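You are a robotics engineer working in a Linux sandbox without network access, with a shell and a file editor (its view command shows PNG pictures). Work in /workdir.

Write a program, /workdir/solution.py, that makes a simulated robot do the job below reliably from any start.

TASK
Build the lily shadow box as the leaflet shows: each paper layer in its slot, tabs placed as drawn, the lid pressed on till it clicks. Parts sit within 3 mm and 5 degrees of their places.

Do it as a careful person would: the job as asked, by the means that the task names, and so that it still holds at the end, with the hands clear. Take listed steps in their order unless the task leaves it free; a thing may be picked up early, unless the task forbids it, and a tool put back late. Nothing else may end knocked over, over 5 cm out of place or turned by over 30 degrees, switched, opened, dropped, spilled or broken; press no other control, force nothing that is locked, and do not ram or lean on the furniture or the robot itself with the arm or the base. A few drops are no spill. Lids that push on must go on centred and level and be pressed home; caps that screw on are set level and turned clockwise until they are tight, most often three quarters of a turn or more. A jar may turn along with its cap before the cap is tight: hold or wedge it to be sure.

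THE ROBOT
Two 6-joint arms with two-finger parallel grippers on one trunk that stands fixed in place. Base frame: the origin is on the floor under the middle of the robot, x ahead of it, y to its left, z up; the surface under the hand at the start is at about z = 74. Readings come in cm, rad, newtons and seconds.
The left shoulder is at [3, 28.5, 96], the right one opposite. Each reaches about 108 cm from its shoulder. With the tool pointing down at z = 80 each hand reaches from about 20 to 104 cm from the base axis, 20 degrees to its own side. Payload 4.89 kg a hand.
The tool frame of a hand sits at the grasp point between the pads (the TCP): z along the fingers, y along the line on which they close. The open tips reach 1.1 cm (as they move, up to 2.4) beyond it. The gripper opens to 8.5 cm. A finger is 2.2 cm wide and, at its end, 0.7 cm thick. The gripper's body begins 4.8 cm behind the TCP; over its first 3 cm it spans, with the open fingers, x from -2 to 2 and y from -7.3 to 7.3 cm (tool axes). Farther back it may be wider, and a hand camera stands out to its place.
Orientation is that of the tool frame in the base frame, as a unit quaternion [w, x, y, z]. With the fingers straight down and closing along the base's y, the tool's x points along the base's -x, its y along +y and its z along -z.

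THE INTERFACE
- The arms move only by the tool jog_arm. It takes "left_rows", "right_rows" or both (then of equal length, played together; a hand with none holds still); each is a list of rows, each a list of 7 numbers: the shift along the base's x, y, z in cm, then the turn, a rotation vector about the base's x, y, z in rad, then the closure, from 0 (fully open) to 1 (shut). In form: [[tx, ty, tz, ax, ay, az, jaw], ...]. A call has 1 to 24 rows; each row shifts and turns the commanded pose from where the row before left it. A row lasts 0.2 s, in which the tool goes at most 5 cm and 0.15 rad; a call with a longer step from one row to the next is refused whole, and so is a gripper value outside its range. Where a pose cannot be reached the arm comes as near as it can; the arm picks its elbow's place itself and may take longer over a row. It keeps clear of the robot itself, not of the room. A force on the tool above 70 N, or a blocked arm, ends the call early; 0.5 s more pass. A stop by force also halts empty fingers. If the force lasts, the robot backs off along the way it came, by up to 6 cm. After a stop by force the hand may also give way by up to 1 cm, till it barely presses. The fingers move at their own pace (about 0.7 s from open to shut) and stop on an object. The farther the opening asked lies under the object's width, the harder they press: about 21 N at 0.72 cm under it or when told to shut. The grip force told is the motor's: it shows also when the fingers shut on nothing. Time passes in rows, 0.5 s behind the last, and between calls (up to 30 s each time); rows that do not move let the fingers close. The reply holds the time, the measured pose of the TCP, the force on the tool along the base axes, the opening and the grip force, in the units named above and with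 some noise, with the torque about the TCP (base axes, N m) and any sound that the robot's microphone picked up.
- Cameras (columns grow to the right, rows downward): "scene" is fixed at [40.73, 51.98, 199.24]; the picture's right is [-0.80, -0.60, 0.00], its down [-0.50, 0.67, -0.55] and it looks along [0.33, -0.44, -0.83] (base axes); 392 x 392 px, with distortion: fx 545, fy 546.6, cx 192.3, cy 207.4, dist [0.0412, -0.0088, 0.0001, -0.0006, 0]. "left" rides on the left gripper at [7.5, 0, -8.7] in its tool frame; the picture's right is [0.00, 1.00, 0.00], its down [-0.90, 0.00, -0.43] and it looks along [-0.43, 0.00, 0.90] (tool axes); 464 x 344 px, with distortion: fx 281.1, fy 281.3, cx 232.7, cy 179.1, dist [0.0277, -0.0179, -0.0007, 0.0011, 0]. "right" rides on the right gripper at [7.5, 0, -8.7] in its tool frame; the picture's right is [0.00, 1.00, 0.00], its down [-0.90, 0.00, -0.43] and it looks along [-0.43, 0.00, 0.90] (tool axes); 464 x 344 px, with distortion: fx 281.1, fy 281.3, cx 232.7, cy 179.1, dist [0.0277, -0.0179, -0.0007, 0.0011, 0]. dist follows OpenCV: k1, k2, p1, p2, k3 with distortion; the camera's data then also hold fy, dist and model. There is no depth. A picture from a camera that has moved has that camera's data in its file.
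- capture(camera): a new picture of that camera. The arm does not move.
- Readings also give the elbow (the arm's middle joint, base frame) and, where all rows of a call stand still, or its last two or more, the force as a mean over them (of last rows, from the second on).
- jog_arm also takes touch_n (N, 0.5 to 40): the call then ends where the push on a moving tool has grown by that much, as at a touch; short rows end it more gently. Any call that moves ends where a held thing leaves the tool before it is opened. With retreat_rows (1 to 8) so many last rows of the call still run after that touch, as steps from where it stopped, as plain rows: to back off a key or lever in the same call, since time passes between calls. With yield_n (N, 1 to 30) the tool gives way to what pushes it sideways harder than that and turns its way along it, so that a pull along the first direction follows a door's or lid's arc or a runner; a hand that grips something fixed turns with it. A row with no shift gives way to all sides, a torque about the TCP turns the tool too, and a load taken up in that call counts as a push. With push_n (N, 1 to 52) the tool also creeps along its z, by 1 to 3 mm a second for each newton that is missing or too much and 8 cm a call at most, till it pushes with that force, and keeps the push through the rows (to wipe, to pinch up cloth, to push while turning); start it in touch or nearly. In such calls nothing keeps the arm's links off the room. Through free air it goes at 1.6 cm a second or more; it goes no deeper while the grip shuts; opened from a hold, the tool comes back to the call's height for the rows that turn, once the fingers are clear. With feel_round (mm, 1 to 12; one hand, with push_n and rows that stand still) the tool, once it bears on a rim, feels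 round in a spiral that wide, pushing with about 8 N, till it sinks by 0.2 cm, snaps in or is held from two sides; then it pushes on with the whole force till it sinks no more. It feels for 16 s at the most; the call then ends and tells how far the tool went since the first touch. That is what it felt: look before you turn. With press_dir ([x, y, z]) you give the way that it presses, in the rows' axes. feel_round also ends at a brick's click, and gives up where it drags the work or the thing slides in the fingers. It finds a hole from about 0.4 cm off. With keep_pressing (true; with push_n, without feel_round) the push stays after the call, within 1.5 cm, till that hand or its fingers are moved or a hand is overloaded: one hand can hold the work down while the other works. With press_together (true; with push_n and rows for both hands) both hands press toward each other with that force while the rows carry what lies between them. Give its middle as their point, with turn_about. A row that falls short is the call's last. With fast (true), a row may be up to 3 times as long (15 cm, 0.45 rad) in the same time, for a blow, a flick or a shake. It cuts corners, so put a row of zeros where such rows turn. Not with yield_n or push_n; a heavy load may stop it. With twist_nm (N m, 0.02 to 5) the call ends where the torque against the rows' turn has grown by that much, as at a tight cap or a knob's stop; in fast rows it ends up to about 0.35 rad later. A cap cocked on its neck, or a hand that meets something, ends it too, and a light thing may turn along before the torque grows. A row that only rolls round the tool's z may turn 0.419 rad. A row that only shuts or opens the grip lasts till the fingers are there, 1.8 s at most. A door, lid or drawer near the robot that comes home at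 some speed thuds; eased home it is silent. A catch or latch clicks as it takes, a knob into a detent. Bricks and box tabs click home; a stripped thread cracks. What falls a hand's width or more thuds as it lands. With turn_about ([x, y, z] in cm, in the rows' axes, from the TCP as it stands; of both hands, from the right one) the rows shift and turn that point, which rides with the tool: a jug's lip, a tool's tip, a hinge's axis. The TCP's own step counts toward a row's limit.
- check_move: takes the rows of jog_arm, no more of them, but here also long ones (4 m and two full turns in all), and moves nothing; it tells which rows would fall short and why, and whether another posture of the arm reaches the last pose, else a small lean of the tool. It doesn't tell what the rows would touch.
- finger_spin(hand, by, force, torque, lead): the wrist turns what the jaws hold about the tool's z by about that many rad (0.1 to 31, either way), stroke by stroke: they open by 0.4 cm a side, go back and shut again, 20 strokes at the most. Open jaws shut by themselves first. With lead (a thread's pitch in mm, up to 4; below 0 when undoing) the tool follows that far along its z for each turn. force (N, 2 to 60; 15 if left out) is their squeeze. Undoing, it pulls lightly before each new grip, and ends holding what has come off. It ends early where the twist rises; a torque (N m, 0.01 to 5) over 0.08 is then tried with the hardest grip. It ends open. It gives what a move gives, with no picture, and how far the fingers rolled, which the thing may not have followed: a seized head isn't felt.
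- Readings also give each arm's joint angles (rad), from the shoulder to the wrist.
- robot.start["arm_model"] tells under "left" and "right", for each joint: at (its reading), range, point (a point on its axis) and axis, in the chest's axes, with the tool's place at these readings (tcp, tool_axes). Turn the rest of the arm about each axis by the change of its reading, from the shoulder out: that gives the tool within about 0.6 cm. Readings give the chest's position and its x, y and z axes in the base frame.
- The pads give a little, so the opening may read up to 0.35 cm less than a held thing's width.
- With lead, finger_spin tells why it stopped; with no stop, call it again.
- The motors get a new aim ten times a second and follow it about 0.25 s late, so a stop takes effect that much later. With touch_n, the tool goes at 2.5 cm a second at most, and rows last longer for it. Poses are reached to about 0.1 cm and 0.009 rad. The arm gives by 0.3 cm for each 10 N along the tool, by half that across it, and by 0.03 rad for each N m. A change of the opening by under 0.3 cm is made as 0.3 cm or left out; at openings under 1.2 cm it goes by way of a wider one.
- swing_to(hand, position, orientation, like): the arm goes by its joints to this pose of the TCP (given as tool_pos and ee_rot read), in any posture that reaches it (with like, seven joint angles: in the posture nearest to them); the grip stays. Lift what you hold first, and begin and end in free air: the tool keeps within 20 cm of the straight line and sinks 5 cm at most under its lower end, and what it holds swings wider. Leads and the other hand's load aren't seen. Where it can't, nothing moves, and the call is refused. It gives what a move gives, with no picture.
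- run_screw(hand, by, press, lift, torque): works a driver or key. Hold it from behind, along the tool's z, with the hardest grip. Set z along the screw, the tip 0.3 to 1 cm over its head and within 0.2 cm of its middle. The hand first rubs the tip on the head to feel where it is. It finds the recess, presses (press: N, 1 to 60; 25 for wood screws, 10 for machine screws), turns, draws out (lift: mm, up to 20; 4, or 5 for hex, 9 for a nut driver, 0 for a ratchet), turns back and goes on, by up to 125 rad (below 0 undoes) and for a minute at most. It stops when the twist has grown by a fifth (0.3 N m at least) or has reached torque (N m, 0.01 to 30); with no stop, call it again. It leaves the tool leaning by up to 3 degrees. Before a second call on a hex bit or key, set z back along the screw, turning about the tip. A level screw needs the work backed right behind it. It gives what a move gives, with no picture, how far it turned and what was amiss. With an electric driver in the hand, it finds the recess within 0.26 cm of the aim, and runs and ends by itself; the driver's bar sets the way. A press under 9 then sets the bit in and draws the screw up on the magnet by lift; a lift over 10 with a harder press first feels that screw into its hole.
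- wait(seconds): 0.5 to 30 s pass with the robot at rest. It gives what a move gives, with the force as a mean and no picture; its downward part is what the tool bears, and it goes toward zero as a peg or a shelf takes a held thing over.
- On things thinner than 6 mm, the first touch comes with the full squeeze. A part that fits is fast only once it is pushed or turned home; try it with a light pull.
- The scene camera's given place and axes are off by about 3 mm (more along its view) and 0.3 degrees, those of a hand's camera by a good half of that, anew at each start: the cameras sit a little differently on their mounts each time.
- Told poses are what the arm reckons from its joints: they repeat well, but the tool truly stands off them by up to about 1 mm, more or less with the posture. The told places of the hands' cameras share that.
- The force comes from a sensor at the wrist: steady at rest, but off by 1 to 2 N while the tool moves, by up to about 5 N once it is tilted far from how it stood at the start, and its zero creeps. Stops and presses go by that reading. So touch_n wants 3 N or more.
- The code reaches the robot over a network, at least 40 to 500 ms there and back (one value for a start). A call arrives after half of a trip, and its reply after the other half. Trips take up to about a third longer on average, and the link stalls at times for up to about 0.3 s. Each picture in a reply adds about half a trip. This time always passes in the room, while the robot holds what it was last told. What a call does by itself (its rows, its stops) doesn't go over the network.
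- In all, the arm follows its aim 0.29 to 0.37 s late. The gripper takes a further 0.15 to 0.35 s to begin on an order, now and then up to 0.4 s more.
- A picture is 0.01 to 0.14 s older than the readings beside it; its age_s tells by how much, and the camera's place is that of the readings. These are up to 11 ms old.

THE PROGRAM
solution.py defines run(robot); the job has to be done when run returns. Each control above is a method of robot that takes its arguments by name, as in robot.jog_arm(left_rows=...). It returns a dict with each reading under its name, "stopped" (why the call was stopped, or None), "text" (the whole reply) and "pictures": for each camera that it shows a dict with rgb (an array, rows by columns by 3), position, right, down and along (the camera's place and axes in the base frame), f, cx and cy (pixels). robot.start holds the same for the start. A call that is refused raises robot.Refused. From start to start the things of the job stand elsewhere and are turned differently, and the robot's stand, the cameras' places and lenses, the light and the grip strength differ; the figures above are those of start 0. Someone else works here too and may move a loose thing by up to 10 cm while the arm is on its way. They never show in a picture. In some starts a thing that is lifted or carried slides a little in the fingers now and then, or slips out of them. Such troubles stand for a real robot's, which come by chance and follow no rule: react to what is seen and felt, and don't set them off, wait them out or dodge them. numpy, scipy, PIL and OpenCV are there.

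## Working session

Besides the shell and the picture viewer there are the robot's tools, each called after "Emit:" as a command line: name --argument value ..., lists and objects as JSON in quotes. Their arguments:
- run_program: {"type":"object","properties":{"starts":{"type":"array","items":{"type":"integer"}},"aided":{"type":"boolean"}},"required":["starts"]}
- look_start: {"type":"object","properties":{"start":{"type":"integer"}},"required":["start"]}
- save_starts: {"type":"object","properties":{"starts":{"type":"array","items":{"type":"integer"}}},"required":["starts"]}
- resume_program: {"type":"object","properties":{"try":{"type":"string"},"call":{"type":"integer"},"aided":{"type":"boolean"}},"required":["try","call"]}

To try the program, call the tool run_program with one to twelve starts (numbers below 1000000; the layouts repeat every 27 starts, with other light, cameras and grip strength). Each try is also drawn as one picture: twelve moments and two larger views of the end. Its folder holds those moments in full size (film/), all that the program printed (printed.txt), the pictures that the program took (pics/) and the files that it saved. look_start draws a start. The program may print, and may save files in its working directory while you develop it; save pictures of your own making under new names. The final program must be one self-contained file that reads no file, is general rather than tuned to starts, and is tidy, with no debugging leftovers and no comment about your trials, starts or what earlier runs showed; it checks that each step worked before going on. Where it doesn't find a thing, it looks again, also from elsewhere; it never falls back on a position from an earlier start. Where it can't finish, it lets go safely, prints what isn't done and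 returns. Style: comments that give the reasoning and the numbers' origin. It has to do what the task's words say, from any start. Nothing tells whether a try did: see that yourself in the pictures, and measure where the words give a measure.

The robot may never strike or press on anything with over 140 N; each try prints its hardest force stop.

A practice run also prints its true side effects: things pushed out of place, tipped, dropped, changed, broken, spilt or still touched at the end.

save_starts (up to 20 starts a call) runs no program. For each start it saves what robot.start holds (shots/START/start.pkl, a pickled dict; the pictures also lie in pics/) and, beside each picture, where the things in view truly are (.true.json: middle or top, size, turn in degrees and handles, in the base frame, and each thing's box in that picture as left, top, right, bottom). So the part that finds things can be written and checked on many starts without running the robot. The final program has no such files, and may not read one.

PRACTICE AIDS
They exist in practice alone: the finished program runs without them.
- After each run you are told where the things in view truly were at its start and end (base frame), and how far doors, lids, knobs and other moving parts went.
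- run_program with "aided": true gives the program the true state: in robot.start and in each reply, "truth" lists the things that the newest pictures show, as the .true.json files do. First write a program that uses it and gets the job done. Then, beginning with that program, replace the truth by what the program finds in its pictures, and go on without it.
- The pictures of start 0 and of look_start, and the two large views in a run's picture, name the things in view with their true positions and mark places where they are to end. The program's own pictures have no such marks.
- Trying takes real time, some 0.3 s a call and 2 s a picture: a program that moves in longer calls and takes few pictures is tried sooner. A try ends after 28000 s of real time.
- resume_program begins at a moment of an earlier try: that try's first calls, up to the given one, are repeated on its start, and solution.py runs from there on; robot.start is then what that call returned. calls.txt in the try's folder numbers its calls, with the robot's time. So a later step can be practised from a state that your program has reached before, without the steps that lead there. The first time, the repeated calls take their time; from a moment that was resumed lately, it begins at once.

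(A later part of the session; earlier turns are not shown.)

```bash
cd /workdir && cat dev/mg.py; cat dev/lg.sh; cat dev/findstat.py; sed -n 262,440p src/60_job.py
```

```text
# margins of logged runs
import glob,re,sys,os,numpy as np
for d in sorted(sum((glob.glob('/workdir/runs/'+a) for a in sys.argv[1:]),[])):
    if not os.path.exists(d+'/log.txt'): continue
    L=open(d+'/log.txt').read(); f=lambda p:re.findall(p,L)
    home=[(float(v),n) for n,v in f(r'home\? (\w+) (-?[\d.]+) ')]
    sights={}
    for c,n,s in f(r'(\d+)   sight (\w+) \S+ ([\d.]+)'): sights[c]=max(sights.get(c,(0,'')),(float(s),n))
    ent=[(float(a),float(b)) for a,b in f(r'entered \[\s*\S+\s+(\S+)\s+(\S+?)\s*\]')]
    err=[np.abs(np.array(x.split(),float)).max() for x in f(r'home\? \w+ \S+ ERR \[(.*?)\]')]
    lost=['%s@%s'%(n,'/'.join('%.0f'%float(v) for v in p.split())) for n,p in f(r'LOST (\w+) \[(.*?)\]')]
    print(os.path.basename(d)[4:],'home',min(home,default=''),'err %.2f'%max(err,default=0),'sight',min(sights.values(),default=''),'enter',len(ent),'lid',f(r'home\? lid (.*)'),'vote',min((abs(round(float(v))) for v in f(r'vote (\S+)')),default=''),
      'fail',len(f('FAILED')),'rake',len(f('raked')),'ho',len(f('hand over')),'felt',len(f('go: ')),'stop',len(f('stopped: (?!.*left the tool)')),'press',len(f('lid touch')),lost)
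    P=open(d+'/printed.txt').read().strip()
    if P: print('   ',P[-300:])
# lg.sh run [lines]: the log without the routine lines
grep -v "cand\|  find \|in slot\|sight\|off \[" /workdir/runs/$1/log.txt | cut -c1-170 | tail -${2:-40}
import glob,re,numpy as np,itertools
n=multi=0; sup={}
for f in sorted(glob.glob('runs/0[2-4]*/log.txt')):
    rows=[]
    for l in open(f):
        m=re.match(r'\s*(\d+)   find (.*?) \[(.*?)\] moved ([\d.]+) sup ([\d.]+) seen (\d+)(?: err \[(.*?)\])?',l)
        if m: rows.append((m[1],m[2],float(m[4]),float(m[5]),int(m[6]),np.hypot(*np.array(m[7].split(),float)[:2]) if m[7] else -1))
    for k,g in itertools.groupby(rows,key=lambda r:r[:2]):
        g=list(g); n+=1
        if 0<=g[0][5]<.5: sup.setdefault(k[1][:4] if 'rack' in k[1] else k[1],[]).append(g[0][3])
        ok=[r for r in g if r[3]>.55 and r[4]>100]
        if len(g)>1: multi+=1
        if len(ok)>1:
            a=max(ok,key=lambda r:r[3]); b=max(ok,key=lambda r:r[3]*r[4])
            if abs(a[2]-b[2])>.5 or a[5]>1 or b[5]>1: print(f.split('/')[1],k,'sup:',a[2:5],'%.1f'%a[5],' prod:',b[2:5],'%.1f'%b[5])
print(n,multi)
for k,v in sup.items(): print(k,len(v),np.percentile(v,[0,1,5,25,50]))
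            raise Lost

    # ---- carrying layers and the lid, and getting them back when they have fallen ------------

    def go(self, arm, goal, margin=1.5):
        """Up, across and down to the goal, at the least height at which hand and load clear all else.
        Where the way down is narrow, it is felt."""
        if arm.dropped:
            raise Lost
        other, solids = arm.other, gripper_solids(arm.width)
        points = [self.points(), apply(other.T, gripper_skin(round(other.width)))]
        points = np.concatenate(points + ([apply(other.load_pose, other.load.shape.points)] if other.load else []))

        def clear(T):
            return (arm_clearance(arm.name, solids, T, points) > margin
                    and (not arm.load or clearance(arm.load.shape.solids, T @ inverse(arm.grip.T), points) > margin))

        for height in np.arange(min(arm.T[2, 3], goal[2, 3]) if arm.load else CLEAR_Z, 116, 0.7):
            over = [raised(arm.name, T, height) for T in (arm.T, goal)]
            if all(map(clear, line(arm.name, *over, 1.5, 0.1))):
                break
        else:
            log('  go: no clear height')
            over = [raised(arm.name, T, 108) for T in (arm.T, goal)]
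        if all(map(clear, line(arm.name, over[1], goal, 1.5, 0.1))):
            arm.move(*over, goal, shift=3)
        else:
            log('  go: felt')
            arm.move(*over, shift=3)
            arm.move(goal, shift=3, touch_n=15)

    def rake(self, arm, T, way):
        """Press the shut finger tips on a part at T, and draw it along."""
        arm.other.park()
        arm.set_opening(0)
        self.go(arm, shifted(T, 4 * Z))
        arm.move(T, shift=0.5, touch_n=8)
        arm.jog(np.outer([0] * 8 + [1 / 16] * 16, [*way, 0, 0, 0]), push_n=10, press_dir=[0, 0, -1])
        log('  raked',arm.T[:3,3],arm.force)
        arm.move(raised(arm.name, arm.T, CLEAR_Z))

    def try_grip(self, arm, part, grip):
        """Returns whether the arm has got hold of the part and has eased it free."""
        arm.other.park()
        arm.set_opening(grip.thickness + PLAY)
        self.go(arm, backed(part.T @ grip.T, 6))
        idle = arm.weigh()
        if self.confirm(part, [arm.look()]) and arm.grasp(part, grip, 0.1 if grip.working else 0.35):
            arm.load, arm.grip = part, grip
            # A layer that leans in a rail can jam there, and the lid may be fast already: the weight tells.
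            stands = part is self.layer and abs(part.T[2, 2]) < 0.2
            if stands:
                part.place(straightened(part))
                arm.move(part.T @ grip.T, shift=0.5, touch_n=12)
            start, free = arm.T, plan_lift(arm.name, part, grip, self.points())
            arm.move(free, shift=0.8, turn=0.08, touch_n=12)
            weight = arm.weigh() - idle
            log('  lift',*step(start,free),arm.width,'stands',stands,'weight %.1f'%weight)
            self.lid_fast = part is self.lid and at_seat_height(part.T) and weight > LID_WITH_BOX
            if gap(arm.T, free)[0] < 0.5 and not (self.lid_fast or stands and weight > LAYER_WITH_RACK):
                return True
            arm.move(start, shift=0.8, turn=0.08, touch_n=8)
            arm.release()
        log('  PICK FAILED',arm.width)
        arm.move(raised(arm.name, arm.T, CLEAR_Z + 6))
        return False

    def pick_up(self, part, works):
        """Returns the arm that holds the part, taken as it lay or after it was drawn to a better place."""
        failed, ways = [], []
        for _ in range(ATTEMPTS):
            hands, points = self.free_arms(), self.points(but=part)
            cost, hand, grip = plan_pick(part, hands, works, points, failed)
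            rake = cost > AWKWARD and plan_rake(part, hands, works, points, self.table, cost - 6 - 2 * len(ways), ways)
            if rake:
                log('  rake: cost %.1f'%cost,rake[0],rake[1][:3,3],rake[2],'lean %.2f'%lean(rake[1]))
                ways.append(rake[2])
                self.rake(self.arms[rake[0]], *rake[1:])
            elif hand:
                log('  pick',part.name,hand,'thick',grip.thickness,'drawback %.1f cost %.1f'%(grip.drawback,cost),grip.T[:3,3],'lean %.2f'%lean(part.T@grip.T))
                failed.append(part.T @ grip.T)
                if self.try_grip(self.arms[hand], part, grip):
                    return self.arms[hand]
                if self.lid_fast:
                    raise Lost
            self.find_fallen(part)
        raise Trouble(f"the {part} can't be picked up")

    def hand_over(self, giver, works):
        part, taker = giver.load, giver.other
        if taker.load:
            raise Lost
        T, grip = plan_hand_over(giver, works, self.points(), self.table)
        log('  hand over',apply(T,part.shape.middle),'lean %.2f %.2f'%(lean(T@giver.grip.T),lean(T@grip.T)),'to',grip.thickness,'%.1f'%grip.drawback,grip.working)
        taker.park()
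        self.go(giver, T @ giver.grip.T)
        # From their grips both hands may see a layer edge-on, so the taker first looks from aside.
        middle = apply(T, part.shape.middle)
        taker.set_opening(FULL_OPEN)
        views = [taker.look(looking(taker.name, middle + (x, y * taker.side, z), middle), 107)
                 for x, y, z in ((-22, 15, 11), (6, 24, 15))]
        taker.set_opening(grip.thickness + PLAY + 0.6)
        self.go(taker, backed(T @ grip.T, 12))
        self.sight(giver, earlier=views)        # if it isn't made out, the grip as planned has to do
        taker.move(backed(part.T @ grip.T, 4), shift=2, touch_n=10)
        if not taker.grasp(part, grip):
            log('  HAND OVER FAILED',taker.width)
            raise Lost
        taker.load, taker.grip = part, grip
        giver.release(back=12)
        giver.park()
        return taker

    def fetch(self, part, rise=None):
        """Get a part that lies anyhow into a working grip; with a rise, into one that reaches so far over
        its home. Returns the arm."""

        def works(hand, grip):
            reaches = (self.reach_over(hand, home @ grip.T, rise) for home in part.homes)
            return grip.working and (rise is None or max(reaches) > 0.3)

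        arm = self.pick_up(part, works)
        for _ in range(4):
            if works(arm.name, arm.grip):
                return arm
            arm = self.hand_over(arm, works)
        raise Lost

    def reach_over(self, hand, T, rise):
        return spare_reach(hand, self.box.T @ shifted(T, rise * Z))

    def set_down(self, arm, zones=()):
        """Put the load on a free part of the table, the tool straight down, and let it go."""
        part, tool = arm.load, frame((0, 0, 0), X, -Z)
        points = apply(tool @ inverse(arm.grip.T), part.shape.points)
        tool[:3, 3] = -np.array([*(points.min(axis=0) + points.max(axis=0))[:2] / 2, points[:, 2].min()])
        half = LID_HALF if part is self.lid and arm.grip.working else (9, 9)     # anything else will tip over
        standing = self.footprints(self.box, *self.racks, *([] if part is self.lid else [self.lid]))
        start = np.array([*apply(arm.load_pose, part.shape.middle)[:2], yaw_of(arm.T)])
        goals = on_table(plan_set_down(arm.name, tool, start, half, standing, list(zones), self.table)) @ tool
        solids, others = gripper_solids(arm.width + 3), self.points()
        goal = next((T for T in goals if arm_clearance(arm.name, solids, T, others, floor=0) > 1.4), goals[0])
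        log('  set down',part.name,goal[:3,3])
        arm.other.park()
        self.go(arm, shifted(goal, 2 * Z), margin=2.5)
        for _ in range(2):
            if arm.T[2, 3] > goal[2, 3] + 0.2:
                arm.move(goal, shift=0.5, touch_n=6)
        part.place(arm.load_pose)
        arm.release(play=3, back=8)

    def let_go(self):
        """Empty both hands: what is still held is set down."""
        self.rig.call("wait", seconds=1)
        for arm in self.arms.values():
            if arm.load and not arm.dropped:
                with contextlib.suppress(Lost):
                    if not arm.other.load:
                        arm.other.release(back=10)
                    self.set_down(arm)
            if arm.load:
                log('LOST',arm.load.name,arm.T[:3,3])
                arm.load.place(arm.load_pose)
            if arm.load or arm.closure == 1:
                arm.release(play=3, back=3)
        for arm in self.arms.values():
            arm.move(raised(arm.name, arm.T, CLEAR_Z + 10))
            arm.park()

    # ---- making room: the arms reach only the near part of the table from straight above -----

    def slide(self, thing, path, grips, lift):
        """Move box or rack along the path, as far as one grip allows. Returns how far it went."""
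        hand, grip, count = plan_slide(self.free_arms(), grips, path, self.points(but=thing))
        arm = self.arms[hand]
        log('slide',self.nm(thing),hand,count,len(path),path[0],path[-1])
        arm.other.park()
        arm.set_opening(grip.thickness + PLAY + 0.4)
        arm.travel(raised(hand, backed(thing.T @ grip.T, 16)))
```

```bash
cd /workdir && for r in runs/043_*; do echo "== $r"; grep -E "slide rack|find rack" $r/log.txt | tail -3 | cut -c1-150; done; cat dev/final.py; grep -n "def err" -A14 dev/*.py src/*.py | head -40
```

```text
== runs/043_start3004
393 slide rack left left 8 8 [81.9  27.64 -2.01] [87.02 27.88 -2.03]
400   find rack left [82.09 28.01 -2.01] moved 0.41 sup 0.83 seen 1325 err [ 0.09  0.41 -0.34]
409   find rack left [86.82 27.87 -2.04] moved 0.16 sup 0.85 seen 1380 err [0.12 0.37 0.24]
== runs/043_start3006
386 slide rack left left 12 12 [81.79 25.44 -1.68] [89.96 25.52 -1.68]
393   find rack left [81.75 25.53 -1.68] moved 0.10 sup 0.92 seen 1881 err [-0.05  0.23 -0.08]
402   find rack left [89.81 25.61 -1.69] moved 0.14 sup 0.94 seen 1898 err [0.01 0.21 0.23]
== runs/043_start3007
380 slide rack left left 12 12 [80.71 19.94 -1.69] [88.77 20.49 -1.7 ]
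386   find rack left [80.72 20.01 -1.69] moved 0.08 sup 0.85 seen 1728 err [0.02 0.11 0.07]
395   find rack left [88.81 20.61 -1.71] moved 0.11 sup 0.97 seen 1980 err [0.01 0.01 0.13]
== runs/043_start3013
416 slide rack left left 11 11 [82.35 20.8  -1.32] [89.24 17.55 -1.33]
424   find rack left [82.35 20.99 -1.32] moved 0.19 sup 0.77 seen 1582 err [0.05 0.19 0.11]
433   find rack left [89.29 17.55 -1.33] moved 0.05 sup 0.97 seen 1978 err [ 0.09  0.15 -0.14]
== runs/043_start3014
385 slide rack right right 13 13 [ 81.23 -19.88  -1.66] [ 90.2  -18.98  -1.65]
392   find rack right [ 81.21 -19.93  -1.65] moved 0.07 sup 0.94 seen 1947 err [ 0.11 -0.03  0.2 ]
401   find rack right [ 90.27 -19.12  -1.65] moved 0.10 sup 0.93 seen 1920 err [ 0.07 -0.02 -0.5 ]
== runs/043_start3016
459   find rack left [91.7  25.75 -1.48] moved 9.35 sup 0.31 seen 430 err [9.3  1.45 0.26]
459   find rack left [82.47 24.67 -1.48] moved 0.29 sup 0.77 seen 1590 err [0.07 0.37 0.24]
468   find rack left [88.45 22.45 -1.49] moved 0.19 sup 0.93 seen 1943 err [ 0.05  0.15 -0.33]
== runs/043_start3017
460 slide rack left left 6 6 [82.11 22.93 -1.46] [85.13 21.76 -1.46]
467   find rack left [82.08 23.25 -1.46] moved 0.33 sup 0.82 seen 1706 err [-0.12  0.35 -0.43]
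476   find rack left [84.97 21.76 -1.47] moved 0.09 sup 0.79 seen 1638 err [-0.13  0.36 -0.05]
== runs/043_start3018
456 slide rack left left 7 7 [82.28 30.25 -1.82] [86.31 30.62 -1.82]
463   find rack left [82.37 30.5  -1.82] moved 0.27 sup 0.77 seen 1584 err [ 0.17  0.3  -0.45]
472   find rack left [86.35 30.66 -1.83] moved 0.11 sup 0.75 seen 1550 err [0.15 0.36 0.3 ]
== runs/043_start3019
458 slide rack left left 6 6 [84.54 38.83 -1.24] [88.39 38.91 -1.25]
466   find rack left [84.51 38.88 -1.24] moved 0.06 sup 0.97 seen 1975 err [-0.09  0.18 -0.17]
475   find rack left [88.35 38.92 -1.25] moved 0.11 sup 0.97 seen 1976 err [-0.05  0.12  0.37]
== runs/043_start3021
417 slide rack left left 7 7 [83.36 34.27 -1.56] [87.47 32.52 -1.57]
424   find rack left [83.39 34.63 -1.56] moved 0.36 sup 0.83 seen 1691 err [-0.11  0.53  0.37]
433   find rack left [87.41 32.25 -1.57] moved 0.28 sup 0.88 seen 1788 err [-0.09  0.25  0.14]
== runs/043_start3022
416 slide rack left left 5 5 [83.4  32.96 -1.3 ] [86.32 33.33 -1.31]
424   find rack left [83.29 33.27 -1.3 ] moved 0.33 sup 0.78 seen 1612 err [-0.21  0.37  0.29]
433   find rack left [86.15 33.27 -1.31] moved 0.12 sup 0.79 seen 1612 err [-0.15  0.37 -0.25]
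== runs/043_start820793
422 slide rack left left 6 6 [82.17 22.85 -1.45] [85.18 21.64 -1.46]
429   find rack left [82.2  22.94 -1.46] moved 0.10 sup 0.90 seen 1843 err [-0.    0.14 -0.38]
438   find rack left [85.19 21.96 -1.46] moved 0.29 sup 0.79 seen 1632 err [-0.01  0.36  0.33]
# builds the clean solution.py: the sources without the log lines
import glob,re,ast
src=''.join(open(f).read() for f in sorted(glob.glob('/workdir/src/[0-9]*.py')))
out=''.join(l for l in src.splitlines(True) if not re.match(r'\s*log\(',l))
ast.parse(out); assert 'log(' not in out.replace('np.log(','').replace('log(red','').replace('log(blue','').replace('log(green','')
open('/workdir/solution.py','w').write(out)
print(len(out.splitlines()),'lines; longest',max(map(len,out.splitlines())))
dev/t9.py:13:def err(T,U,sym=False):
dev/t9.py-14-    d=T[:3,3]-U[:3,3]; a=wrap(yaw_of(T)-yaw_of(U))
dev/t9.py-15-    if sym: a=wrap(2*a)/2
dev/t9.py-16-    return '(%4.1f %4.1f %4.0f)'%(d[0],d[1],np.degrees(a))
dev/t9.py-17-if __name__=='__main__':
dev/t9.py-18-  for run in sorted(glob.glob('runs/010*')):
dev/t9.py-19-    S,V,tr=load(run); t0=time.time(); V=V[1:]
dev/t9.py-20-    base=pose((80,0,TABLE_Z)); A=np.radians(np.arange(0,180,5))
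dev/t9.py-21-    out=[]
dev/t9.py-22-    for n,sh in (('shadow box',box_shape()),('shadow box lid',lid_shape())):
dev/t9.py-23-        f=search(sh,V,base,(22,54),A,2); out.append('%s %.2f/%.2f %s'%(n[-3:],f[0][0],f[1][0],err(f[0][1],tr[n],True)))
dev/t9.py-24-    for n,names in zip(('rackL','rackR'),RACKS):
dev/t9.py-25-        f=search(rack_shape({k:i for i,k in enumerate(names)}),V,base,(22,54),np.radians(np.arange(0,360,5)),2); out.append('%s %.2f/%.2f %s'%(n,f[0][0],f[1][0],err(f[0][1],tr[n]) if n in tr else ''))
dev/t9.py-26-    print(run[-2:],*out,'%.1fs'%(time.time()-t0))
```

```bash
cd /workdir && python dev/final.py && cp solution.py old/final_e.py && rm -rf old/src_e && cp -r src old/src_e && sed -n 1,310p solution.py
```

```text
2112 lines; longest 120
"""Builds the lily shadow box: eight paper layers into their slots, then the lid.

The hand cameras find box, lid, racks and layers by fitting their known shapes to the pictures. The box
is drawn to where both hands reach it from above. Each layer is taken by its tab, lined up over its slot
while the other hand watches, lowered by feel, and looked at once more when it has been let go. The lid
is lined up in the same way and pressed till it clicks. A part that has fallen is looked for and picked
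up again, with a hand-over if it lies so that it can't be taken by its tab or handle.
"""
import contextlib
import functools
import itertools
from collections import namedtuple

import cv2
import numpy as np
from scipy.ndimage import gaussian_filter
from scipy.optimize import linear_sum_assignment
from scipy.spatial.transform import Rotation

# ----------------------------------------------------------------------------------------------
# Poses are 4x4 matrices in cm; angles are in rad.
# ----------------------------------------------------------------------------------------------
X, Y, Z = np.eye(3)


def unit(v):
    return np.asarray(v, float) / np.linalg.norm(v)


def pose(position=(0, 0, 0), turn=(0, 0, 0)):
    """Pose from a position and a rotation vector."""
    T = np.eye(4)
    T[:3, :3] = Rotation.from_rotvec(turn).as_matrix()
    T[:3, 3] = position
    return T


def frame(position, x, z):
    """Pose with the given z axis and its x axis as near as possible to the given one."""
    z = unit(z)
    x = unit(x - z * np.dot(x, z))
    T = np.eye(4)
    T[:3] = np.column_stack([x, np.cross(z, x), z, position])
    return T


def shifted(T, by):
    """The pose moved along the base axes."""
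    return pose(by) @ T


def inverse(T):
    return np.linalg.inv(T)


def apply(T, points):
    return np.asarray(points, float) @ T[:3, :3].T + T[:3, 3]


def step(A, B):
    """Shift and rotation vector, in base axes, that lead from pose A to pose B."""
    return B[:3, 3] - A[:3, 3], Rotation.from_matrix(B[:3, :3] @ A[:3, :3].T).as_rotvec()


def gap(A, B):
    """Distance and angle between two poses."""
    shift, turn = step(A, B)
    return np.linalg.norm(shift), np.linalg.norm(turn)


def yaw_of(T):
    return np.arctan2(T[1, 0], T[0, 0])


def wrap(angle):
    return (angle + np.pi) % (2 * np.pi) - np.pi


def all_of(*axes):
    """All combinations of the axes' values, one a row."""
    return np.stack(np.meshgrid(*axes, indexing="ij"), -1).reshape(-1, len(axes)).astype(float)


# ----------------------------------------------------------------------------------------------
# The kit. Sizes (cm) are measured from close pictures of the parts.
# Box, lid and rack: origin under the middle, z up, x along the layers, front (window) toward -y.
# Layer: origin over the middle at the height of the tab's top, x to the right, y up, z to the front.
# ----------------------------------------------------------------------------------------------
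TABLE_Z = 74.0
WORK_DEPTH = 95.0       # the leaflet stands farther away than this
BOX_HALF, BOX_INNER, BOX_HEIGHT, BOX_FLOOR = (7.51, 4.41), (6.71, 3.8), 12.8, 1.0
BAND_HALF, BAND_Z = (7.85, 4.75), (11.4, 12.0)      # the wooden band on which the lid comes to rest
WINDOW_HALF, WINDOW_BOTTOM = 5.9, 1.8
SLOT_PITCH = 0.9
LID_HALF, LID_HEIGHT, LID_WALL, HANDLE_HALF, HANDLE_TOP = (7.85, 4.75), 3.4, 0.3, (3.0, 0.7), 5.8
RACK_HALF, RACK_PLATE, RACK_PITCH, RAIL_HALF, RAIL_TOP, RAIL_WALL = (7.5, 11.5), 0.8, 6.0, (7.2, 0.74), 2.2, 0.4
LAYER_HALF, LAYER_HEIGHT, LAYER_THICK, BAR, TAB_HALF, TAB_HEIGHT = 6.6, 13.6, 0.4, 0.9, 1.2, 1.8

# Steps 2 to 9 of the leaflet: from the back wall to the window, each with the place of its tab
# as seen through the window.
TABS = {"cream": 4.2, "blue": 1.4, "teal": -1.4, "pink": -4.2,
        "red": 4.2, "yellow": 1.4, "green": -1.4, "black": -4.2}
# Rectangles (x from, x to, y from, y to), mirrored in x, that cover the thin picture in each frame.
PICTURES = {"cream": [(0, 5.7, -12.7, -2.7)],
            "blue": [(0, 5.7, -12.7, -7.0)],
            "teal": [(1.8, 5.7, -12.2, -6.0), (1.8, 3.4, -6.0, -3.8)],
            "pink": [(0, 1.6, -7.5, -2.7), (0, 4.7, -10.5, -7.5)],
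            "red": [(0, 4.7, -8.3, -5.0), (0, 1.6, -12.7, -8.3)],
            "yellow": [(0, 2.3, -10.0, -5.5), (0, 0.2, -12.7, -10.0)],
            "green": [(1.4, 5.4, -12.7, -8.8)],
            "black": [(2.8, 5.7, -5.4, -2.7), (2.8, 5.7, -12.7, -10.0)]}
UPRIGHT = frame((0, 0, 0), X, -Y)       # a layer that stands in box or rack, facing the front
FACINGS = np.eye(4), pose(turn=np.pi * Y)

# Colours relative to the table's, which takes out light and white balance:
# log(red / green), log(blue / green), green.
COLOURS = {"table": (0.0, 0.0, 0.9), "white": (-0.13, 0.15, 1.45), "wood": (0.06, -0.22, 1.15),
           "cream": (-0.11, 0.0, 1.5), "black": (-0.1, 0.2, 0.33), "yellow": (0.0, -0.8, 1.35),
           "pink": (0.15, 0.29, 1.2), "red": (1.0, 0.5, 0.4), "blue": (-0.45, 0.48, 0.85),
           "teal": (-0.9, 0.07, 0.75), "green": (-0.55, -0.6, 0.85)}


def cuboid(half, z):
    return np.array([-half[0], -half[1], z[0]]), np.array([half[0], half[1], z[1]])


def outline(half, spacing):
    """Points along a rectangle round the origin."""
    xs, ys = (np.linspace(-h, h, int(2 * h / spacing) + 2) for h in half)
    return [(x, y) for x in xs for y in (ys[0], ys[-1])] + [(x, y) for x in (xs[0], xs[-1]) for y in ys[1:-1]]


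def grid(half, spacing):
    """Points that fill a rectangle round the origin."""
    return list(itertools.product(*(np.linspace(-h, h, int(2 * h / spacing) + 2) for h in half)))


def walls(half, thick, z):
    """Four cuboids, inside a rectangle round the origin."""
    return [np.sort([[*corner, z[0]], [*(corner - 2 * t * half - n * thick), z[1]]], axis=0)
            for n, t in ((X[:2], Y[:2]), (-X[:2], Y[:2]), (Y[:2], X[:2]), (-Y[:2], X[:2]))
            for corner in [(n + t) * half]]


def skin(solids, spacing):
    """Points on the faces of cuboids."""
    points = []
    for low, high in solids:
        block = np.stack(np.meshgrid(*(np.linspace(a, b, int((b - a) / spacing) + 2) for a, b in zip(low, high))), -1)
        points.append(block[((block == low) | (block == high)).any(axis=-1)])
    return np.concatenate(points)


class Shape:
    """What is known of a part: the cuboids that it is made of (pieces), fewer that do for hiding
    things (solids), edges to fit, and colour marks (point, colour, weight) for the coarse search."""

    def __init__(self):
        self.pieces, self.solids, self.marks = [], [], []
        self.edges = np.zeros((0, 4, 3))        # point, direction, normal of face 1 and of face 2
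        self.cues, self.creases = np.array([], str), np.array([], bool)

    def points(self):
        return skin(self.pieces, 0.5)

    def middle(self):
        return (self.points.min(axis=0) + self.points.max(axis=0)) / 2

    def add_edge(self, a, b, face1, face2, cue, crease=False):
        """The cue names the image feature that is higher on face 1 than beyond the edge. A crease
        shows whenever face 1 does; other edges are used only where they are the part's outline."""
        a, b = np.array(a, float), np.array(b, float)
        length = np.linalg.norm(b - a)
        spots = np.linspace(0.3, length - 0.3, max(int(length / 0.4), 1))
        rows = [(a + unit(b - a) * s, unit(b - a), face1, face2) for s in spots]
        self.edges = np.concatenate([self.edges, rows])
        self.cues = np.append(self.cues, [cue] * len(rows))
        self.creases = np.append(self.creases, [crease] * len(rows))

    def add_solid(self, low, high, cue=None, skip=()):
        """A cuboid and, with a cue, its edges except those of the faces whose normals are in skip."""
        self.solids.append((np.array(low, float), np.array(high, float)))
        if cue is None:
            return
        for i, j, k in ((0, 1, 2), (0, 2, 1), (1, 2, 0)):
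            for si, sj in itertools.product((-1, 1), repeat=2):
                faces = si * np.eye(3)[i], sj * np.eye(3)[j]
                if high[k] - low[k] < 1 or any(f @ s > 0 for f in faces for s in skip):
                    continue
                a = np.where(faces[0] + faces[1] > 0, high, low)
                self.add_edge(a, a + np.eye(3)[k] * (high[k] - low[k]), *faces, cue)

    def add_marks(self, points, z, colour, weight):
        self.marks += [(np.array([x, y, z]), colour, weight / len(points)) for x, y in points]


def sides(half, z):
    """Ends and outward normal of the four sides of a level rectangle."""
    for n, t in ((X, Y), (-X, Y), (Y, X), (-Y, X)):
        middle, along = n * [*half, 0] + z * Z, t * [*half, 0]
        yield middle - along, middle + along, n


def box_shape():
    s = Shape()
    (x, y), (xi, yi), top = BOX_HALF, BOX_INNER, BOX_HEIGHT
    sides_of_box = walls(BOX_HALF, np.subtract(BOX_HALF, BOX_INNER), (0, top))
    s.pieces = sides_of_box + walls(BAND_HALF, 0.3, BAND_Z)
    s.solids = sides_of_box + [cuboid(BAND_HALF, BAND_Z)]
    for a, b, n in sides(BOX_HALF, top):
        s.add_edge(a, b, Z, n, "light")
    for a, b, n in sides(BOX_INNER, top):
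        s.add_edge(a, b, Z, -n, "light", crease=True)
    for a, b, n in sides(BOX_HALF, BAND_Z[1]):
        s.add_edge(a, b, n, -Z, "cold", crease=True)
    for a, b, n in sides(BOX_HALF, 0):
        s.add_edge(a, b, n, -Z, "light", crease=True)
    for sx, sy in itertools.product((-1, 1), repeat=2):
        s.add_edge((sx * x, sy * y, 0.5), (sx * x, sy * y, BAND_Z[0] - 0.5), sx * X, sy * Y, "light")
    # A bright ring at the rim's height, darker on both sides of it, over walls that hide the table.
    s.add_marks(outline(((x + xi) / 2, (y + yi) / 2), 1.0), top, "light", 2.0)
    s.add_marks(outline((x + 0.7, y + 0.7), 1.0), top, "light", -1.0)
    s.add_marks(outline((xi - 0.6, yi - 0.6), 1.0), top, "light", -1.0)
    s.add_marks(outline(BOX_INNER, 3.0), 6.0, "table", -0.3)
    return s


def lid_shape():
    s = Shape()
    s.add_solid(*cuboid(LID_HALF, (0, LID_HEIGHT)), "light")
    s.add_solid(*cuboid(HANDLE_HALF, (LID_HEIGHT, HANDLE_TOP)))
    top = cuboid(LID_HALF, (LID_HEIGHT - 0.4, LID_HEIGHT))
    s.pieces = walls(LID_HALF, LID_WALL, (0, LID_HEIGHT)) + [top, s.solids[1]]
    s.add_marks(outline(np.subtract(LID_HALF, 0.7), 1.0), LID_HEIGHT, "white", 1.0)
    s.add_marks(outline(np.add(LID_HALF, 0.7), 1.0), LID_HEIGHT, "white", -0.8)
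    s.add_marks(grid(np.subtract(HANDLE_HALF, 0.4), 0.6), HANDLE_TOP, "wood", 0.6)
    return s


def layer_shape(name):
    s = Shape()
    half, tab = LAYER_THICK / 2, TABS[name]
    s.add_solid((-LAYER_HALF, -LAYER_HEIGHT, -half), (LAYER_HALF, -TAB_HEIGHT, half), name)
    s.add_solid((tab - TAB_HALF, -TAB_HEIGHT, -half), (tab + TAB_HALF, 0, half), name, skip=[-Y])
    middle, reach = (LAYER_HEIGHT + TAB_HEIGHT) / 2, (LAYER_HEIGHT - TAB_HEIGHT) / 2
    s.pieces = [bar - middle * Y for bar in walls((LAYER_HALF, reach), BAR, (-half, half))] + [s.solids[1]]
    s.pieces += [np.sort([[sign * x0, y0, -0.05], [sign * x1, y1, 0.05]], axis=0)
                 for x0, x1, y0, y1 in PICTURES[name] for sign in (1, -1)]
    for inset, weight in ((BAR / 2, 1.0), (-0.5, -1.0)):    # on the frame, and beside it
        ring = outline((LAYER_HALF - inset, reach - inset), 1.0)
        s.add_marks([(x, y - middle) for x, y in ring], 0, name, weight)
    for side, weight in ((1, 0.2), (-1, -0.2)):             # the tab tells front from back
        s.add_marks([(side * tab + x, y - TAB_HEIGHT / 2) for x, y in grid((0.8, 0.5), 0.8)], 0, name, weight)
    window = np.subtract(grid((LAYER_HALF - 1.6, reach - 1.6), 1.6), (0, middle))
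    xs, ys = np.abs(window[:, 0]), window[:, 1]
    outside = np.min([np.max([x0 - xs, xs - x1, y0 - ys, ys - y1], axis=0)
                      for x0, x1, y0, y1 in PICTURES[name]], axis=0)
    s.add_marks(window[outside < 0], 0, name, 0.3)          # the picture tells up from down
    s.add_marks(window[outside > 0.3], 0, name, -0.3)
    return s


LAYERS = {name: layer_shape(name) for name in TABS}


def in_rack(place):
    """Pose of a layer in the rack's frame; places count from the front."""
    return pose((0, (place - 1.5) * RACK_PITCH, RACK_PLATE + LAYER_HEIGHT)) @ UPRIGHT


def in_box(name):
    """Pose of a layer that is home, in the box's frame."""
    slot = list(TABS).index(name)
    return pose((0, (3.5 - slot) * SLOT_PITCH, BOX_FLOOR + LAYER_HEIGHT)) @ UPRIGHT


def rack_shape(filled):
    """A rack with layers in these places."""
    s = Shape()
    s.add_solid(*cuboid(RACK_HALF, (0, RACK_PLATE)))
    s.pieces = s.solids[:1]
    for a, b, n in sides(RACK_HALF, RACK_PLATE):
        s.add_edge(a, b, Z, n, "warm", crease=True)
    for place in range(4):
        along = in_rack(place)[1, 3] * Y
        s.add_solid(*np.add(cuboid(RAIL_HALF, (RACK_PLATE, RAIL_TOP)), along))
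        s.pieces += [wall + along for wall in walls(RAIL_HALF, RAIL_WALL, (RACK_PLATE, RAIL_TOP))]
        for a, b, n in sides(RAIL_HALF, RAIL_TOP):
            s.add_edge(a + along, b + along, Z, n, "light", crease=True)
    s.add_marks(outline(np.subtract(RACK_HALF, 0.7), 1.5), RACK_PLATE, "wood", 1.0)
    s.add_marks(outline(np.add(RACK_HALF, 0.8), 1.5), RACK_PLATE, "wood", -1.0)
    for place in filled:
        y, top = in_rack(place)[1, 3], RACK_PLATE + LAYER_HEIGHT - TAB_HEIGHT
        bar = np.linspace(-6, 6, 9)
        s.add_marks([(x, y) for x in bar], top - 0.4, "paper", 0.4)
        s.add_marks([(x, y + dy) for x in bar for dy in (-1.5, 1.5)], top + 0.6, "paper", -0.2)
        s.add_marks([(x, y) for x in (-6.15, 6.15)], top - 4, "paper", 0.15)
    return s


# ----------------------------------------------------------------------------------------------
# Seeing: a coarse search by colour, then a fit of the parts' edges in one or more pictures.
# ----------------------------------------------------------------------------------------------
# How far things may be off a guess, along and about x, y and z:
ON_TABLE = (0.6, 0.6, 0.05, 0, 0, 0.05)             # a thing that stands on the table,
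ANYHOW = (0.6, 0.6, 0.6, 0.1, 0.1, 0.1)             # one that has fallen,
NEARLY = (0.2, 0.2, 0.2, 0.015, 0.015, 0.015)       # one that was fitted before,
IN_RACK = (0.25, 0.05, 0.4, 0.03, 0.02, 0)          # a layer that leans in its rail,
```

View /workdir/runs/043_start3018/film.png

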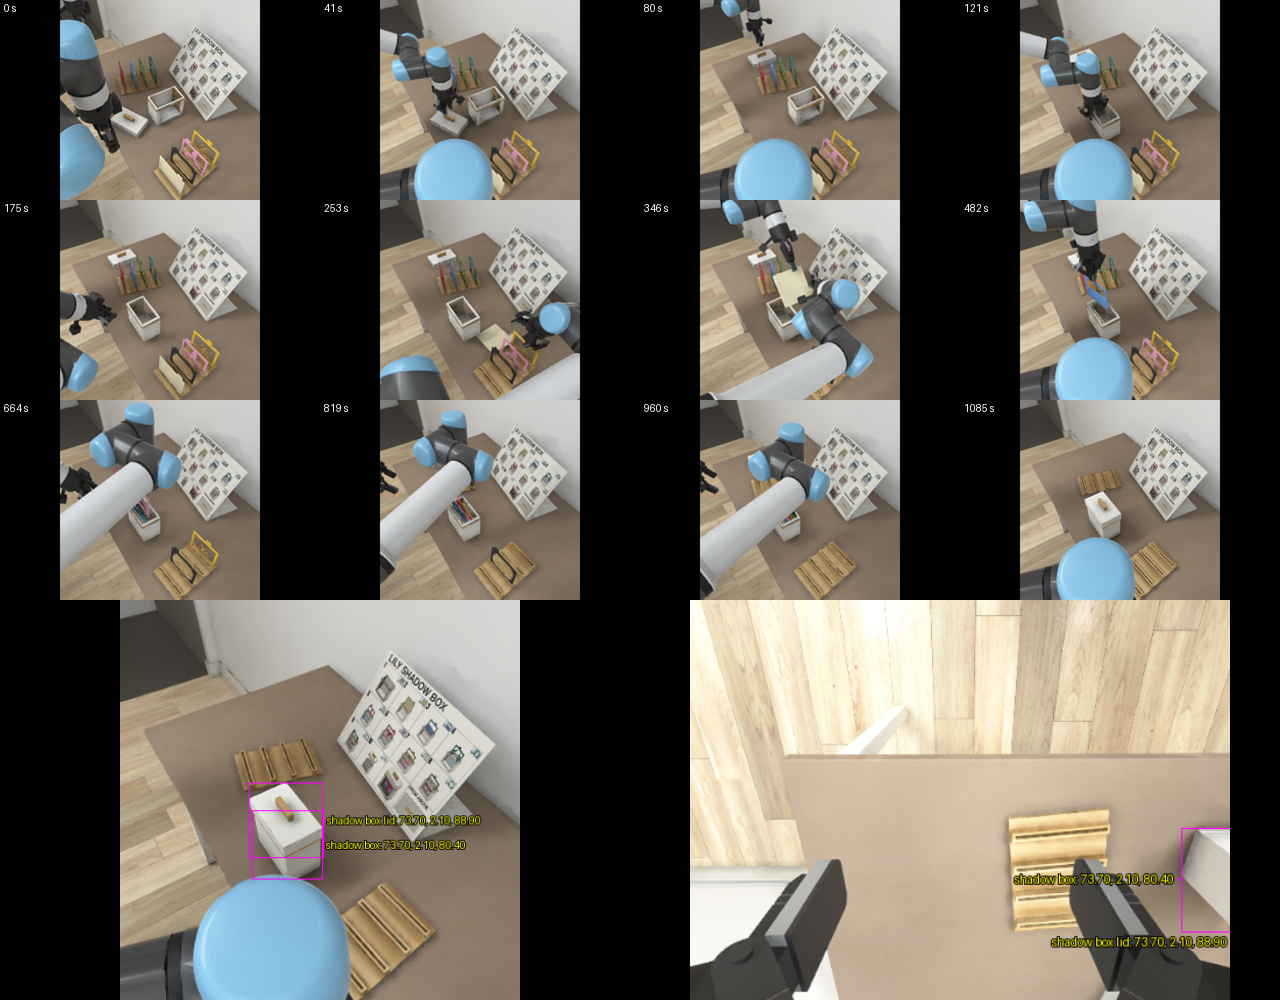

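Emit:
run_program --starts '[77123,640917,28351,513408,196774,872065,354290,9871,458836,705142,121609,963527]'

```text
start 77123: the program ran to its end; ended at 781 s after 375 calls; force stops 0; side effects: none; picture: runs/044_start77123/film.png
truly, at the start (base frame, cm): shadow box middle [88.1, -5.4, 80.4], turned -95.0 degrees; black paper layer middle [73.2, -26.1, 81.6], turned -116.0 degrees; green paper layer middle [77.5, 20.3, 81.6], turned -55.0 degrees; yellow paper layer middle [83.9, -31.4, 81.6], turned -116.0 degrees; red paper layer middle [68.1, 13.6, 81.6], turned -55.0 degrees; pink paper layer middle [78.5, -28.7, 81.6], turned -116.0 degrees; teal paper layer middle [82.4, 23.7, 81.6], turned -55.0 degrees; blue paper layer middle [73.0, 17.0, 81.6], turned -55.0 degrees; cream paper layer middle [67.8, -23.4, 81.6], turned -116.0 degrees; shadow box lid middle [73.0, -2.0, 76.9], turned -3.0 degrees; slotted rack middle [75.6, -27.3, 75.1], turned -116.0 degrees; slotted rack middle [75.3, 18.7, 75.1], turned -55.0 degrees
truly, at the end (base frame, cm): shadow box middle [70.4, -4.0, 80.4], turned -90.0 degrees; black paper layer middle [67.2, -4.0, 81.8], turned -90.0 degrees; green paper layer middle [68.2, -3.9, 81.8], turned -90.0 degrees; yellow paper layer middle [69.1, -4.0, 81.8], turned -90.0 degrees; red paper layer middle [70.0, -3.9, 81.8], turned -90.0 degrees; pink paper layer middle [70.8, -4.0, 81.8], turned -90.0 degrees; teal paper layer middle [71.7, -4.0, 81.8], turned -90.0 degrees; blue paper layer middle [72.7, -3.9, 81.8], turned -90.0 degrees; shadow box lid middle [70.4, -4.0, 88.9], turned -90.0 degrees; slotted rack middle [75.6, -27.3, 75.1], turned -116.0 degrees

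start 640917: the program ran to its end; ended at 790 s after 379 calls; force stops 0; side effects: none; picture: runs/044_start640917/film.png
truly, at the start (base frame, cm): shadow box middle [88.7, -0.1, 80.4], turned 34.0 degrees; black paper layer middle [76.2, -27.6, 81.6], turned -102.0 degrees; green paper layer middle [79.6, 22.9, 81.6], turned -76.0 degrees; yellow paper layer middle [88.0, -30.2, 81.6], turned -102.0 degrees; red paper layer middle [68.4, 20.1, 81.6], turned -76.0 degrees; pink paper layer middle [82.1, -28.9, 81.6], turned -102.0 degrees; teal paper layer middle [85.4, 24.4, 81.6], turned -76.0 degrees; blue paper layer middle [74.2, 21.6, 81.6], turned -76.0 degrees; cream paper layer middle [70.4, -26.4, 81.6], turned -102.0 degrees; shadow box lid middle [70.0, -6.0, 76.9], turned -120.0 degrees; slotted rack middle [76.9, 22.3, 75.1], turned -76.0 degrees; slotted rack middle [78.9, -28.2, 75.1], turned -102.0 degrees
truly, at the end (base frame, cm): shadow box middle [72.7, 0.1, 80.4], turned 90.0 degrees; shadow box lid middle [72.7, 0.1, 88.9], turned -90.0 degrees

start 28351: the program ran to its end; ended at 775 s after 371 calls; force stops 0; side effects: none; picture: runs/044_start28351/film.png
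truly, at the start (base frame, cm): shadow box middle [89.9, -4.8, 80.4], turned -112.0 degrees; black paper layer middle [73.9, -27.5, 81.6], turned -74.0 degrees; green paper layer middle [77.7, 25.9, 81.6], turned -118.0 degrees; yellow paper layer middle [85.4, -24.2, 81.6], turned -74.0 degrees; red paper layer middle [67.5, 31.3, 81.6], turned -118.0 degrees; pink paper layer middle [79.6, -25.9, 81.6], turned -74.0 degrees; teal paper layer middle [83.0, 23.1, 81.6], turned -118.0 degrees; blue paper layer middle [72.8, 28.5, 81.6], turned -118.0 degrees; cream paper layer middle [68.1, -29.2, 81.6], turned -74.0 degrees; shadow box lid middle [67.8, 4.2, 76.9], turned 115.0 degrees; slotted rack middle [75.3, 27.2, 75.1], turned -118.0 degrees; slotted rack middle [76.5, -26.7, 75.1], turned -74.0 degrees
truly, at the end (base frame, cm): shadow box middle [72.8, 0.2, 80.4], turned -90.0 degrees; black paper layer middle [69.7, 0.2, 81.8], turned -90.0 degrees; green paper layer middle [70.5, 0.3, 81.8], turned -90.0 degrees; shadow box lid middle [72.8, 0.2, 88.9], turned 90.0 degrees; slotted rack middle [75.3, 27.2, 75.1], turned -118.0 degrees

start 513408: the program ran to its end; ended at 1140 s after 555 calls; force stops 0; side effects: none; picture: runs/044_start513408/film.png
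truly, at the start (base frame, cm): shadow box middle [91.9, -7.2, 80.4], turned -143.0 degrees; black paper layer middle [77.6, -26.2, 81.6], turned -96.0 degrees; green paper layer middle [81.4, 26.0, 81.6], turned -85.0 degrees; yellow paper layer middle [89.5, -27.4, 81.6], turned -96.0 degrees; red paper layer middle [69.9, 25.0, 81.6], turned -85.0 degrees; pink paper layer middle [83.6, -26.8, 81.6], turned -96.0 degrees; teal paper layer middle [87.4, 26.5, 81.6], turned -85.0 degrees; blue paper layer middle [75.9, 25.5, 81.6], turned -85.0 degrees; cream paper layer middle [71.6, -25.6, 81.6], turned -96.0 degrees; shadow box lid middle [83.7, 8.8, 76.9], turned -171.0 degrees; slotted rack middle [80.3, -26.5, 75.1], turned -96.0 degrees; slotted rack middle [78.6, 25.8, 75.1], turned -85.0 degrees
truly, at the end (base frame, cm): shadow box middle [72.7, -0.1, 80.4], turned -90.0 degrees; black paper layer middle [69.6, 0.0, 81.8], turned -90.0 degrees; green paper layer middle [70.5, -0.1, 81.8], turned -90.0 degrees; yellow paper layer middle [71.4, -0.1, 81.8], turned -90.0 degrees; red paper layer middle [72.3, -0.1, 81.8], turned -90.0 degrees; shadow box lid middle [72.7, -0.1, 88.9], turned 90.0 degrees

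start 196774: the program ran to its end; ended at 976 s after 463 calls; force stops 0; side effects: none; picture: runs/044_start196774/film.png
truly, at the start (base frame, cm): shadow box middle [89.5, 6.1, 80.4], turned 149.0 degrees; black paper layer middle [89.9, -15.1, 81.6], turned -93.0 degrees; green paper layer middle [89.1, 34.0, 81.6], turned -75.0 degrees; yellow paper layer middle [101.9, -15.7, 81.6], turned -93.0 degrees; red paper layer middle [77.9, 31.0, 81.6], turned -75.0 degrees; pink paper layer middle [95.9, -15.4, 81.6], turned -93.0 degrees; teal paper layer middle [94.9, 35.5, 81.6], turned -75.0 degrees; blue paper layer middle [83.7, 32.5, 81.6], turned -75.0 degrees; cream paper layer middle [83.9, -14.8, 81.6], turned -93.0 degrees; shadow box lid middle [73.3, 5.0, 76.9], turned 91.0 degrees; slotted rack middle [86.4, 33.2, 75.1], turned -75.0 degrees
truly, at the end (base frame, cm): shadow box middle [72.2, 4.2, 80.4], turned 90.0 degrees; shadow box lid middle [72.2, 4.2, 88.9], turned 90.0 degrees

start 872065: the program ran to its end; ended at 933 s after 422 calls; force stops 0; side effects: none; picture: runs/044_start872065/film.png
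truly, at the start (base frame, cm): shadow box middle [81.9, -1.2, 80.4], turned -93.0 degrees; black paper layer middle [82.9, -22.1, 81.6], turned -94.0 degrees; green paper layer middle [91.1, 22.8, 81.6], turned -85.0 degrees; yellow paper layer middle [94.9, -23.0, 81.6], turned -94.0 degrees; red paper layer middle [79.6, 21.8, 81.6], turned -85.0 degrees; pink paper layer middle [88.9, -22.6, 81.6], turned -94.0 degrees; teal paper layer middle [97.1, 23.3, 81.6], turned -85.0 degrees; blue paper layer middle [85.5, 22.3, 81.6], turned -85.0 degrees; cream paper layer middle [76.9, -21.7, 81.6], turned -94.0 degrees; shadow box lid middle [67.1, 1.9, 76.9], turned -112.0 degrees; slotted rack middle [88.3, 22.5, 75.1], turned -85.0 degrees
truly, at the end (base frame, cm): shadow box middle [73.5, -0.1, 80.4], turned -90.0 degrees; black paper layer middle [70.4, -0.1, 81.8], turned -90.0 degrees; green paper layer middle [71.3, -0.1, 81.8], turned -90.0 degrees; yellow paper layer middle [72.2, 0.0, 81.8], turned -90.0 degrees; red paper layer middle [73.1, 0.0, 81.8], turned -90.0 degrees; shadow box lid middle [73.5, -0.1, 88.9], turned -90.0 degrees

start 354290: the program ran to its end; ended at 663 s after 361 calls; force stops 0; side effects: none; picture: runs/044_start354290/film.png
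truly, at the start (base frame, cm): shadow box middle [97.6, -2.9, 80.4], turned -12.0 degrees; black paper layer middle [74.5, -23.2, 81.6], turned -91.0 degrees; green paper layer middle [81.1, 21.7, 81.6], turned -74.0 degrees; yellow paper layer middle [86.5, -23.5, 81.6], turned -91.0 degrees; red paper layer middle [70.1, 18.4, 81.6], turned -74.0 degrees; pink paper layer middle [80.5, -23.3, 81.6], turned -91.0 degrees; teal paper layer middle [86.9, 23.3, 81.6], turned -74.0 degrees; blue paper layer middle [75.8, 20.1, 81.6], turned -74.0 degrees; cream paper layer middle [68.5, -23.1, 81.6], turned -91.0 degrees; shadow box lid middle [73.4, -6.6, 76.9], turned 171.0 degrees; slotted rack middle [78.5, 20.9, 75.1], turned -74.0 degrees; slotted rack middle [77.3, -23.3, 75.1], turned -91.0 degrees
truly, at the end (base frame, cm): shadow box middle [72.4, -1.9, 80.4], turned -90.0 degrees; black paper layer middle [69.2, -2.0, 81.8], turned -90.0 degrees; green paper layer middle [70.1, -2.0, 81.8], turned -90.0 degrees; yellow paper layer middle [71.0, -1.9, 81.8], turned -90.0 degrees; red paper layer middle [71.9, -1.8, 81.8], turned -90.0 degrees; pink paper layer middle [72.8, -1.9, 81.8], turned -89.0 degrees; teal paper layer middle [73.6, -1.9, 81.8], turned -90.0 degrees; blue paper layer middle [74.7, -1.8, 81.8], turned -90.0 degrees; shadow box lid middle [72.4, -1.9, 88.9], turned 91.0 degrees

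start 9871: the program ran to its end; ended at 939 s after 468 calls; force stops 0; side effects: none; picture: runs/044_start9871/film.png
truly, at the start (base frame, cm): shadow box middle [83.8, -6.7, 80.4], turned 69.0 degrees; black paper layer middle [77.6, -29.5, 81.6], turned -84.0 degrees; green paper layer middle [91.8, 18.4, 81.6], turned -76.0 degrees; yellow paper layer middle [89.6, -28.3, 81.6], turned -84.0 degrees; red paper layer middle [80.6, 15.7, 81.6], turned -76.0 degrees; pink paper layer middle [83.6, -28.9, 81.6], turned -84.0 degrees; teal paper layer middle [97.7, 19.9, 81.6], turned -76.0 degrees; blue paper layer middle [86.5, 17.1, 81.6], turned -76.0 degrees; cream paper layer middle [71.7, -30.1, 81.6], turned -84.0 degrees; shadow box lid middle [68.6, 0.4, 76.9], turned -79.0 degrees; slotted rack middle [80.4, -29.2, 75.1], turned -84.0 degrees
truly, at the end (base frame, cm): shadow box middle [70.2, -2.1, 80.4], turned 90.0 degrees; shadow box lid middle [70.2, -2.1, 88.9], turned -90.0 degrees

start 458836: the program ran to its end; ended at 1117 s after 521 calls; force stops 0; side effects: none; picture: runs/044_start458836/film.png
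truly, at the start (base frame, cm): shadow box middle [89.5, 6.1, 80.4], turned 149.0 degrees; black paper layer middle [89.9, -15.1, 81.6], turned -93.0 degrees; green paper layer middle [89.1, 34.0, 81.6], turned -75.0 degrees; yellow paper layer middle [101.9, -15.7, 81.6], turned -93.0 degrees; red paper layer middle [77.9, 31.0, 81.6], turned -75.0 degrees; pink paper layer middle [95.9, -15.4, 81.6], turned -93.0 degrees; teal paper layer middle [94.9, 35.5, 81.6], turned -75.0 degrees; blue paper layer middle [83.7, 32.5, 81.6], turned -75.0 degrees; cream paper layer middle [83.9, -14.8, 81.6], turned -93.0 degrees; shadow box lid middle [73.3, 5.0, 76.9], turned 91.0 degrees
truly, at the end (base frame, cm): shadow box middle [72.4, 4.2, 80.4], turned 90.0 degrees; shadow box lid middle [72.4, 4.2, 88.9], turned 90.0 degrees

start 705142: the program ran to its end; ended at 1003 s after 485 calls; force stops 0; side effects: none; picture: runs/044_start705142/film.png
truly, at the start (base frame, cm): shadow box middle [83.5, -8.5, 80.4], turned 103.0 degrees; black paper layer middle [80.3, -37.7, 81.6], turned -127.0 degrees; green paper layer middle [91.5, 20.1, 81.6], turned -97.0 degrees; yellow paper layer middle [90.0, -44.8, 81.6], turned -127.0 degrees; red paper layer middle [80.1, 21.5, 81.6], turned -97.0 degrees; pink paper layer middle [85.2, -41.2, 81.6], turned -127.0 degrees; teal paper layer middle [97.5, 19.3, 81.6], turned -97.0 degrees; blue paper layer middle [86.0, 20.8, 81.6], turned -97.0 degrees; cream paper layer middle [75.5, -34.1, 81.6], turned -127.0 degrees; shadow box lid middle [67.3, -4.0, 76.9], turned -89.0 degrees
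truly, at the end (base frame, cm): shadow box middle [73.3, 1.8, 80.4], turned 90.0 degrees; shadow box lid middle [73.3, 1.8, 88.9], turned -90.0 degrees

start 121609: the program ran to its end; ended at 725 s after 369 calls; force stops 0; side effects: none; picture: runs/044_start121609/film.png
truly, at the start (base frame, cm): shadow box middle [89.9, -4.8, 80.4], turned -112.0 degrees; black paper layer middle [73.9, -27.5, 81.6], turned -74.0 degrees; green paper layer middle [77.7, 25.9, 81.6], turned -118.0 degrees; yellow paper layer middle [85.4, -24.2, 81.6], turned -74.0 degrees; red paper layer middle [67.5, 31.3, 81.6], turned -118.0 degrees; pink paper layer middle [79.6, -25.9, 81.6], turned -74.0 degrees; teal paper layer middle [83.0, 23.1, 81.6], turned -118.0 degrees; blue paper layer middle [72.8, 28.5, 81.6], turned -118.0 degrees; cream paper layer middle [68.1, -29.2, 81.6], turned -74.0 degrees; shadow box lid middle [67.8, 4.2, 76.9], turned 115.0 degrees; slotted rack middle [75.3, 27.2, 75.1], turned -118.0 degrees; slotted rack middle [76.5, -26.7, 75.1], turned -74.0 degrees
truly, at the end (base frame, cm): shadow box middle [72.3, -0.1, 80.4], turned -90.0 degrees; black paper layer middle [69.2, -0.1, 81.8], turned -90.0 degrees; green paper layer middle [70.1, -0.1, 81.8], turned -90.0 degrees; yellow paper layer middle [71.0, -0.1, 81.8], turned -90.0 degrees; shadow box lid middle [72.3, -0.1, 88.9], turned 90.0 degrees; slotted rack middle [75.3, 27.2, 75.1], turned -118.0 degrees

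start 963527: the program ran to its end; ended at 741 s after 399 calls; force stops 0; side effects: none; picture: runs/044_start963527/film.png
truly, at the start (base frame, cm): shadow box middle [88.6, -4.5, 80.4], turned 84.0 degrees; black paper layer middle [76.0, -35.0, 81.6], turned -94.0 degrees; green paper layer middle [90.6, 17.9, 81.6], turned -111.0 degrees; yellow paper layer middle [88.0, -35.8, 81.6], turned -94.0 degrees; red paper layer middle [79.8, 22.1, 81.6], turned -111.0 degrees; pink paper layer middle [82.0, -35.4, 81.6], turned -94.0 degrees; teal paper layer middle [96.2, 15.7, 81.6], turned -111.0 degrees; blue paper layer middle [85.4, 19.9, 81.6], turned -111.0 degrees; cream paper layer middle [70.0, -34.6, 81.6], turned -94.0 degrees; shadow box lid middle [71.6, -15.6, 76.9], turned -96.0 degrees; slotted rack middle [78.8, -35.2, 75.1], turned -94.0 degrees
truly, at the end (base frame, cm): shadow box middle [73.2, 2.0, 80.4], turned 90.0 degrees; shadow box lid middle [73.2, 2.0, 88.9], turned -90.0 degrees; slotted rack middle [78.8, -35.2, 75.1], turned -94.0 degrees
```

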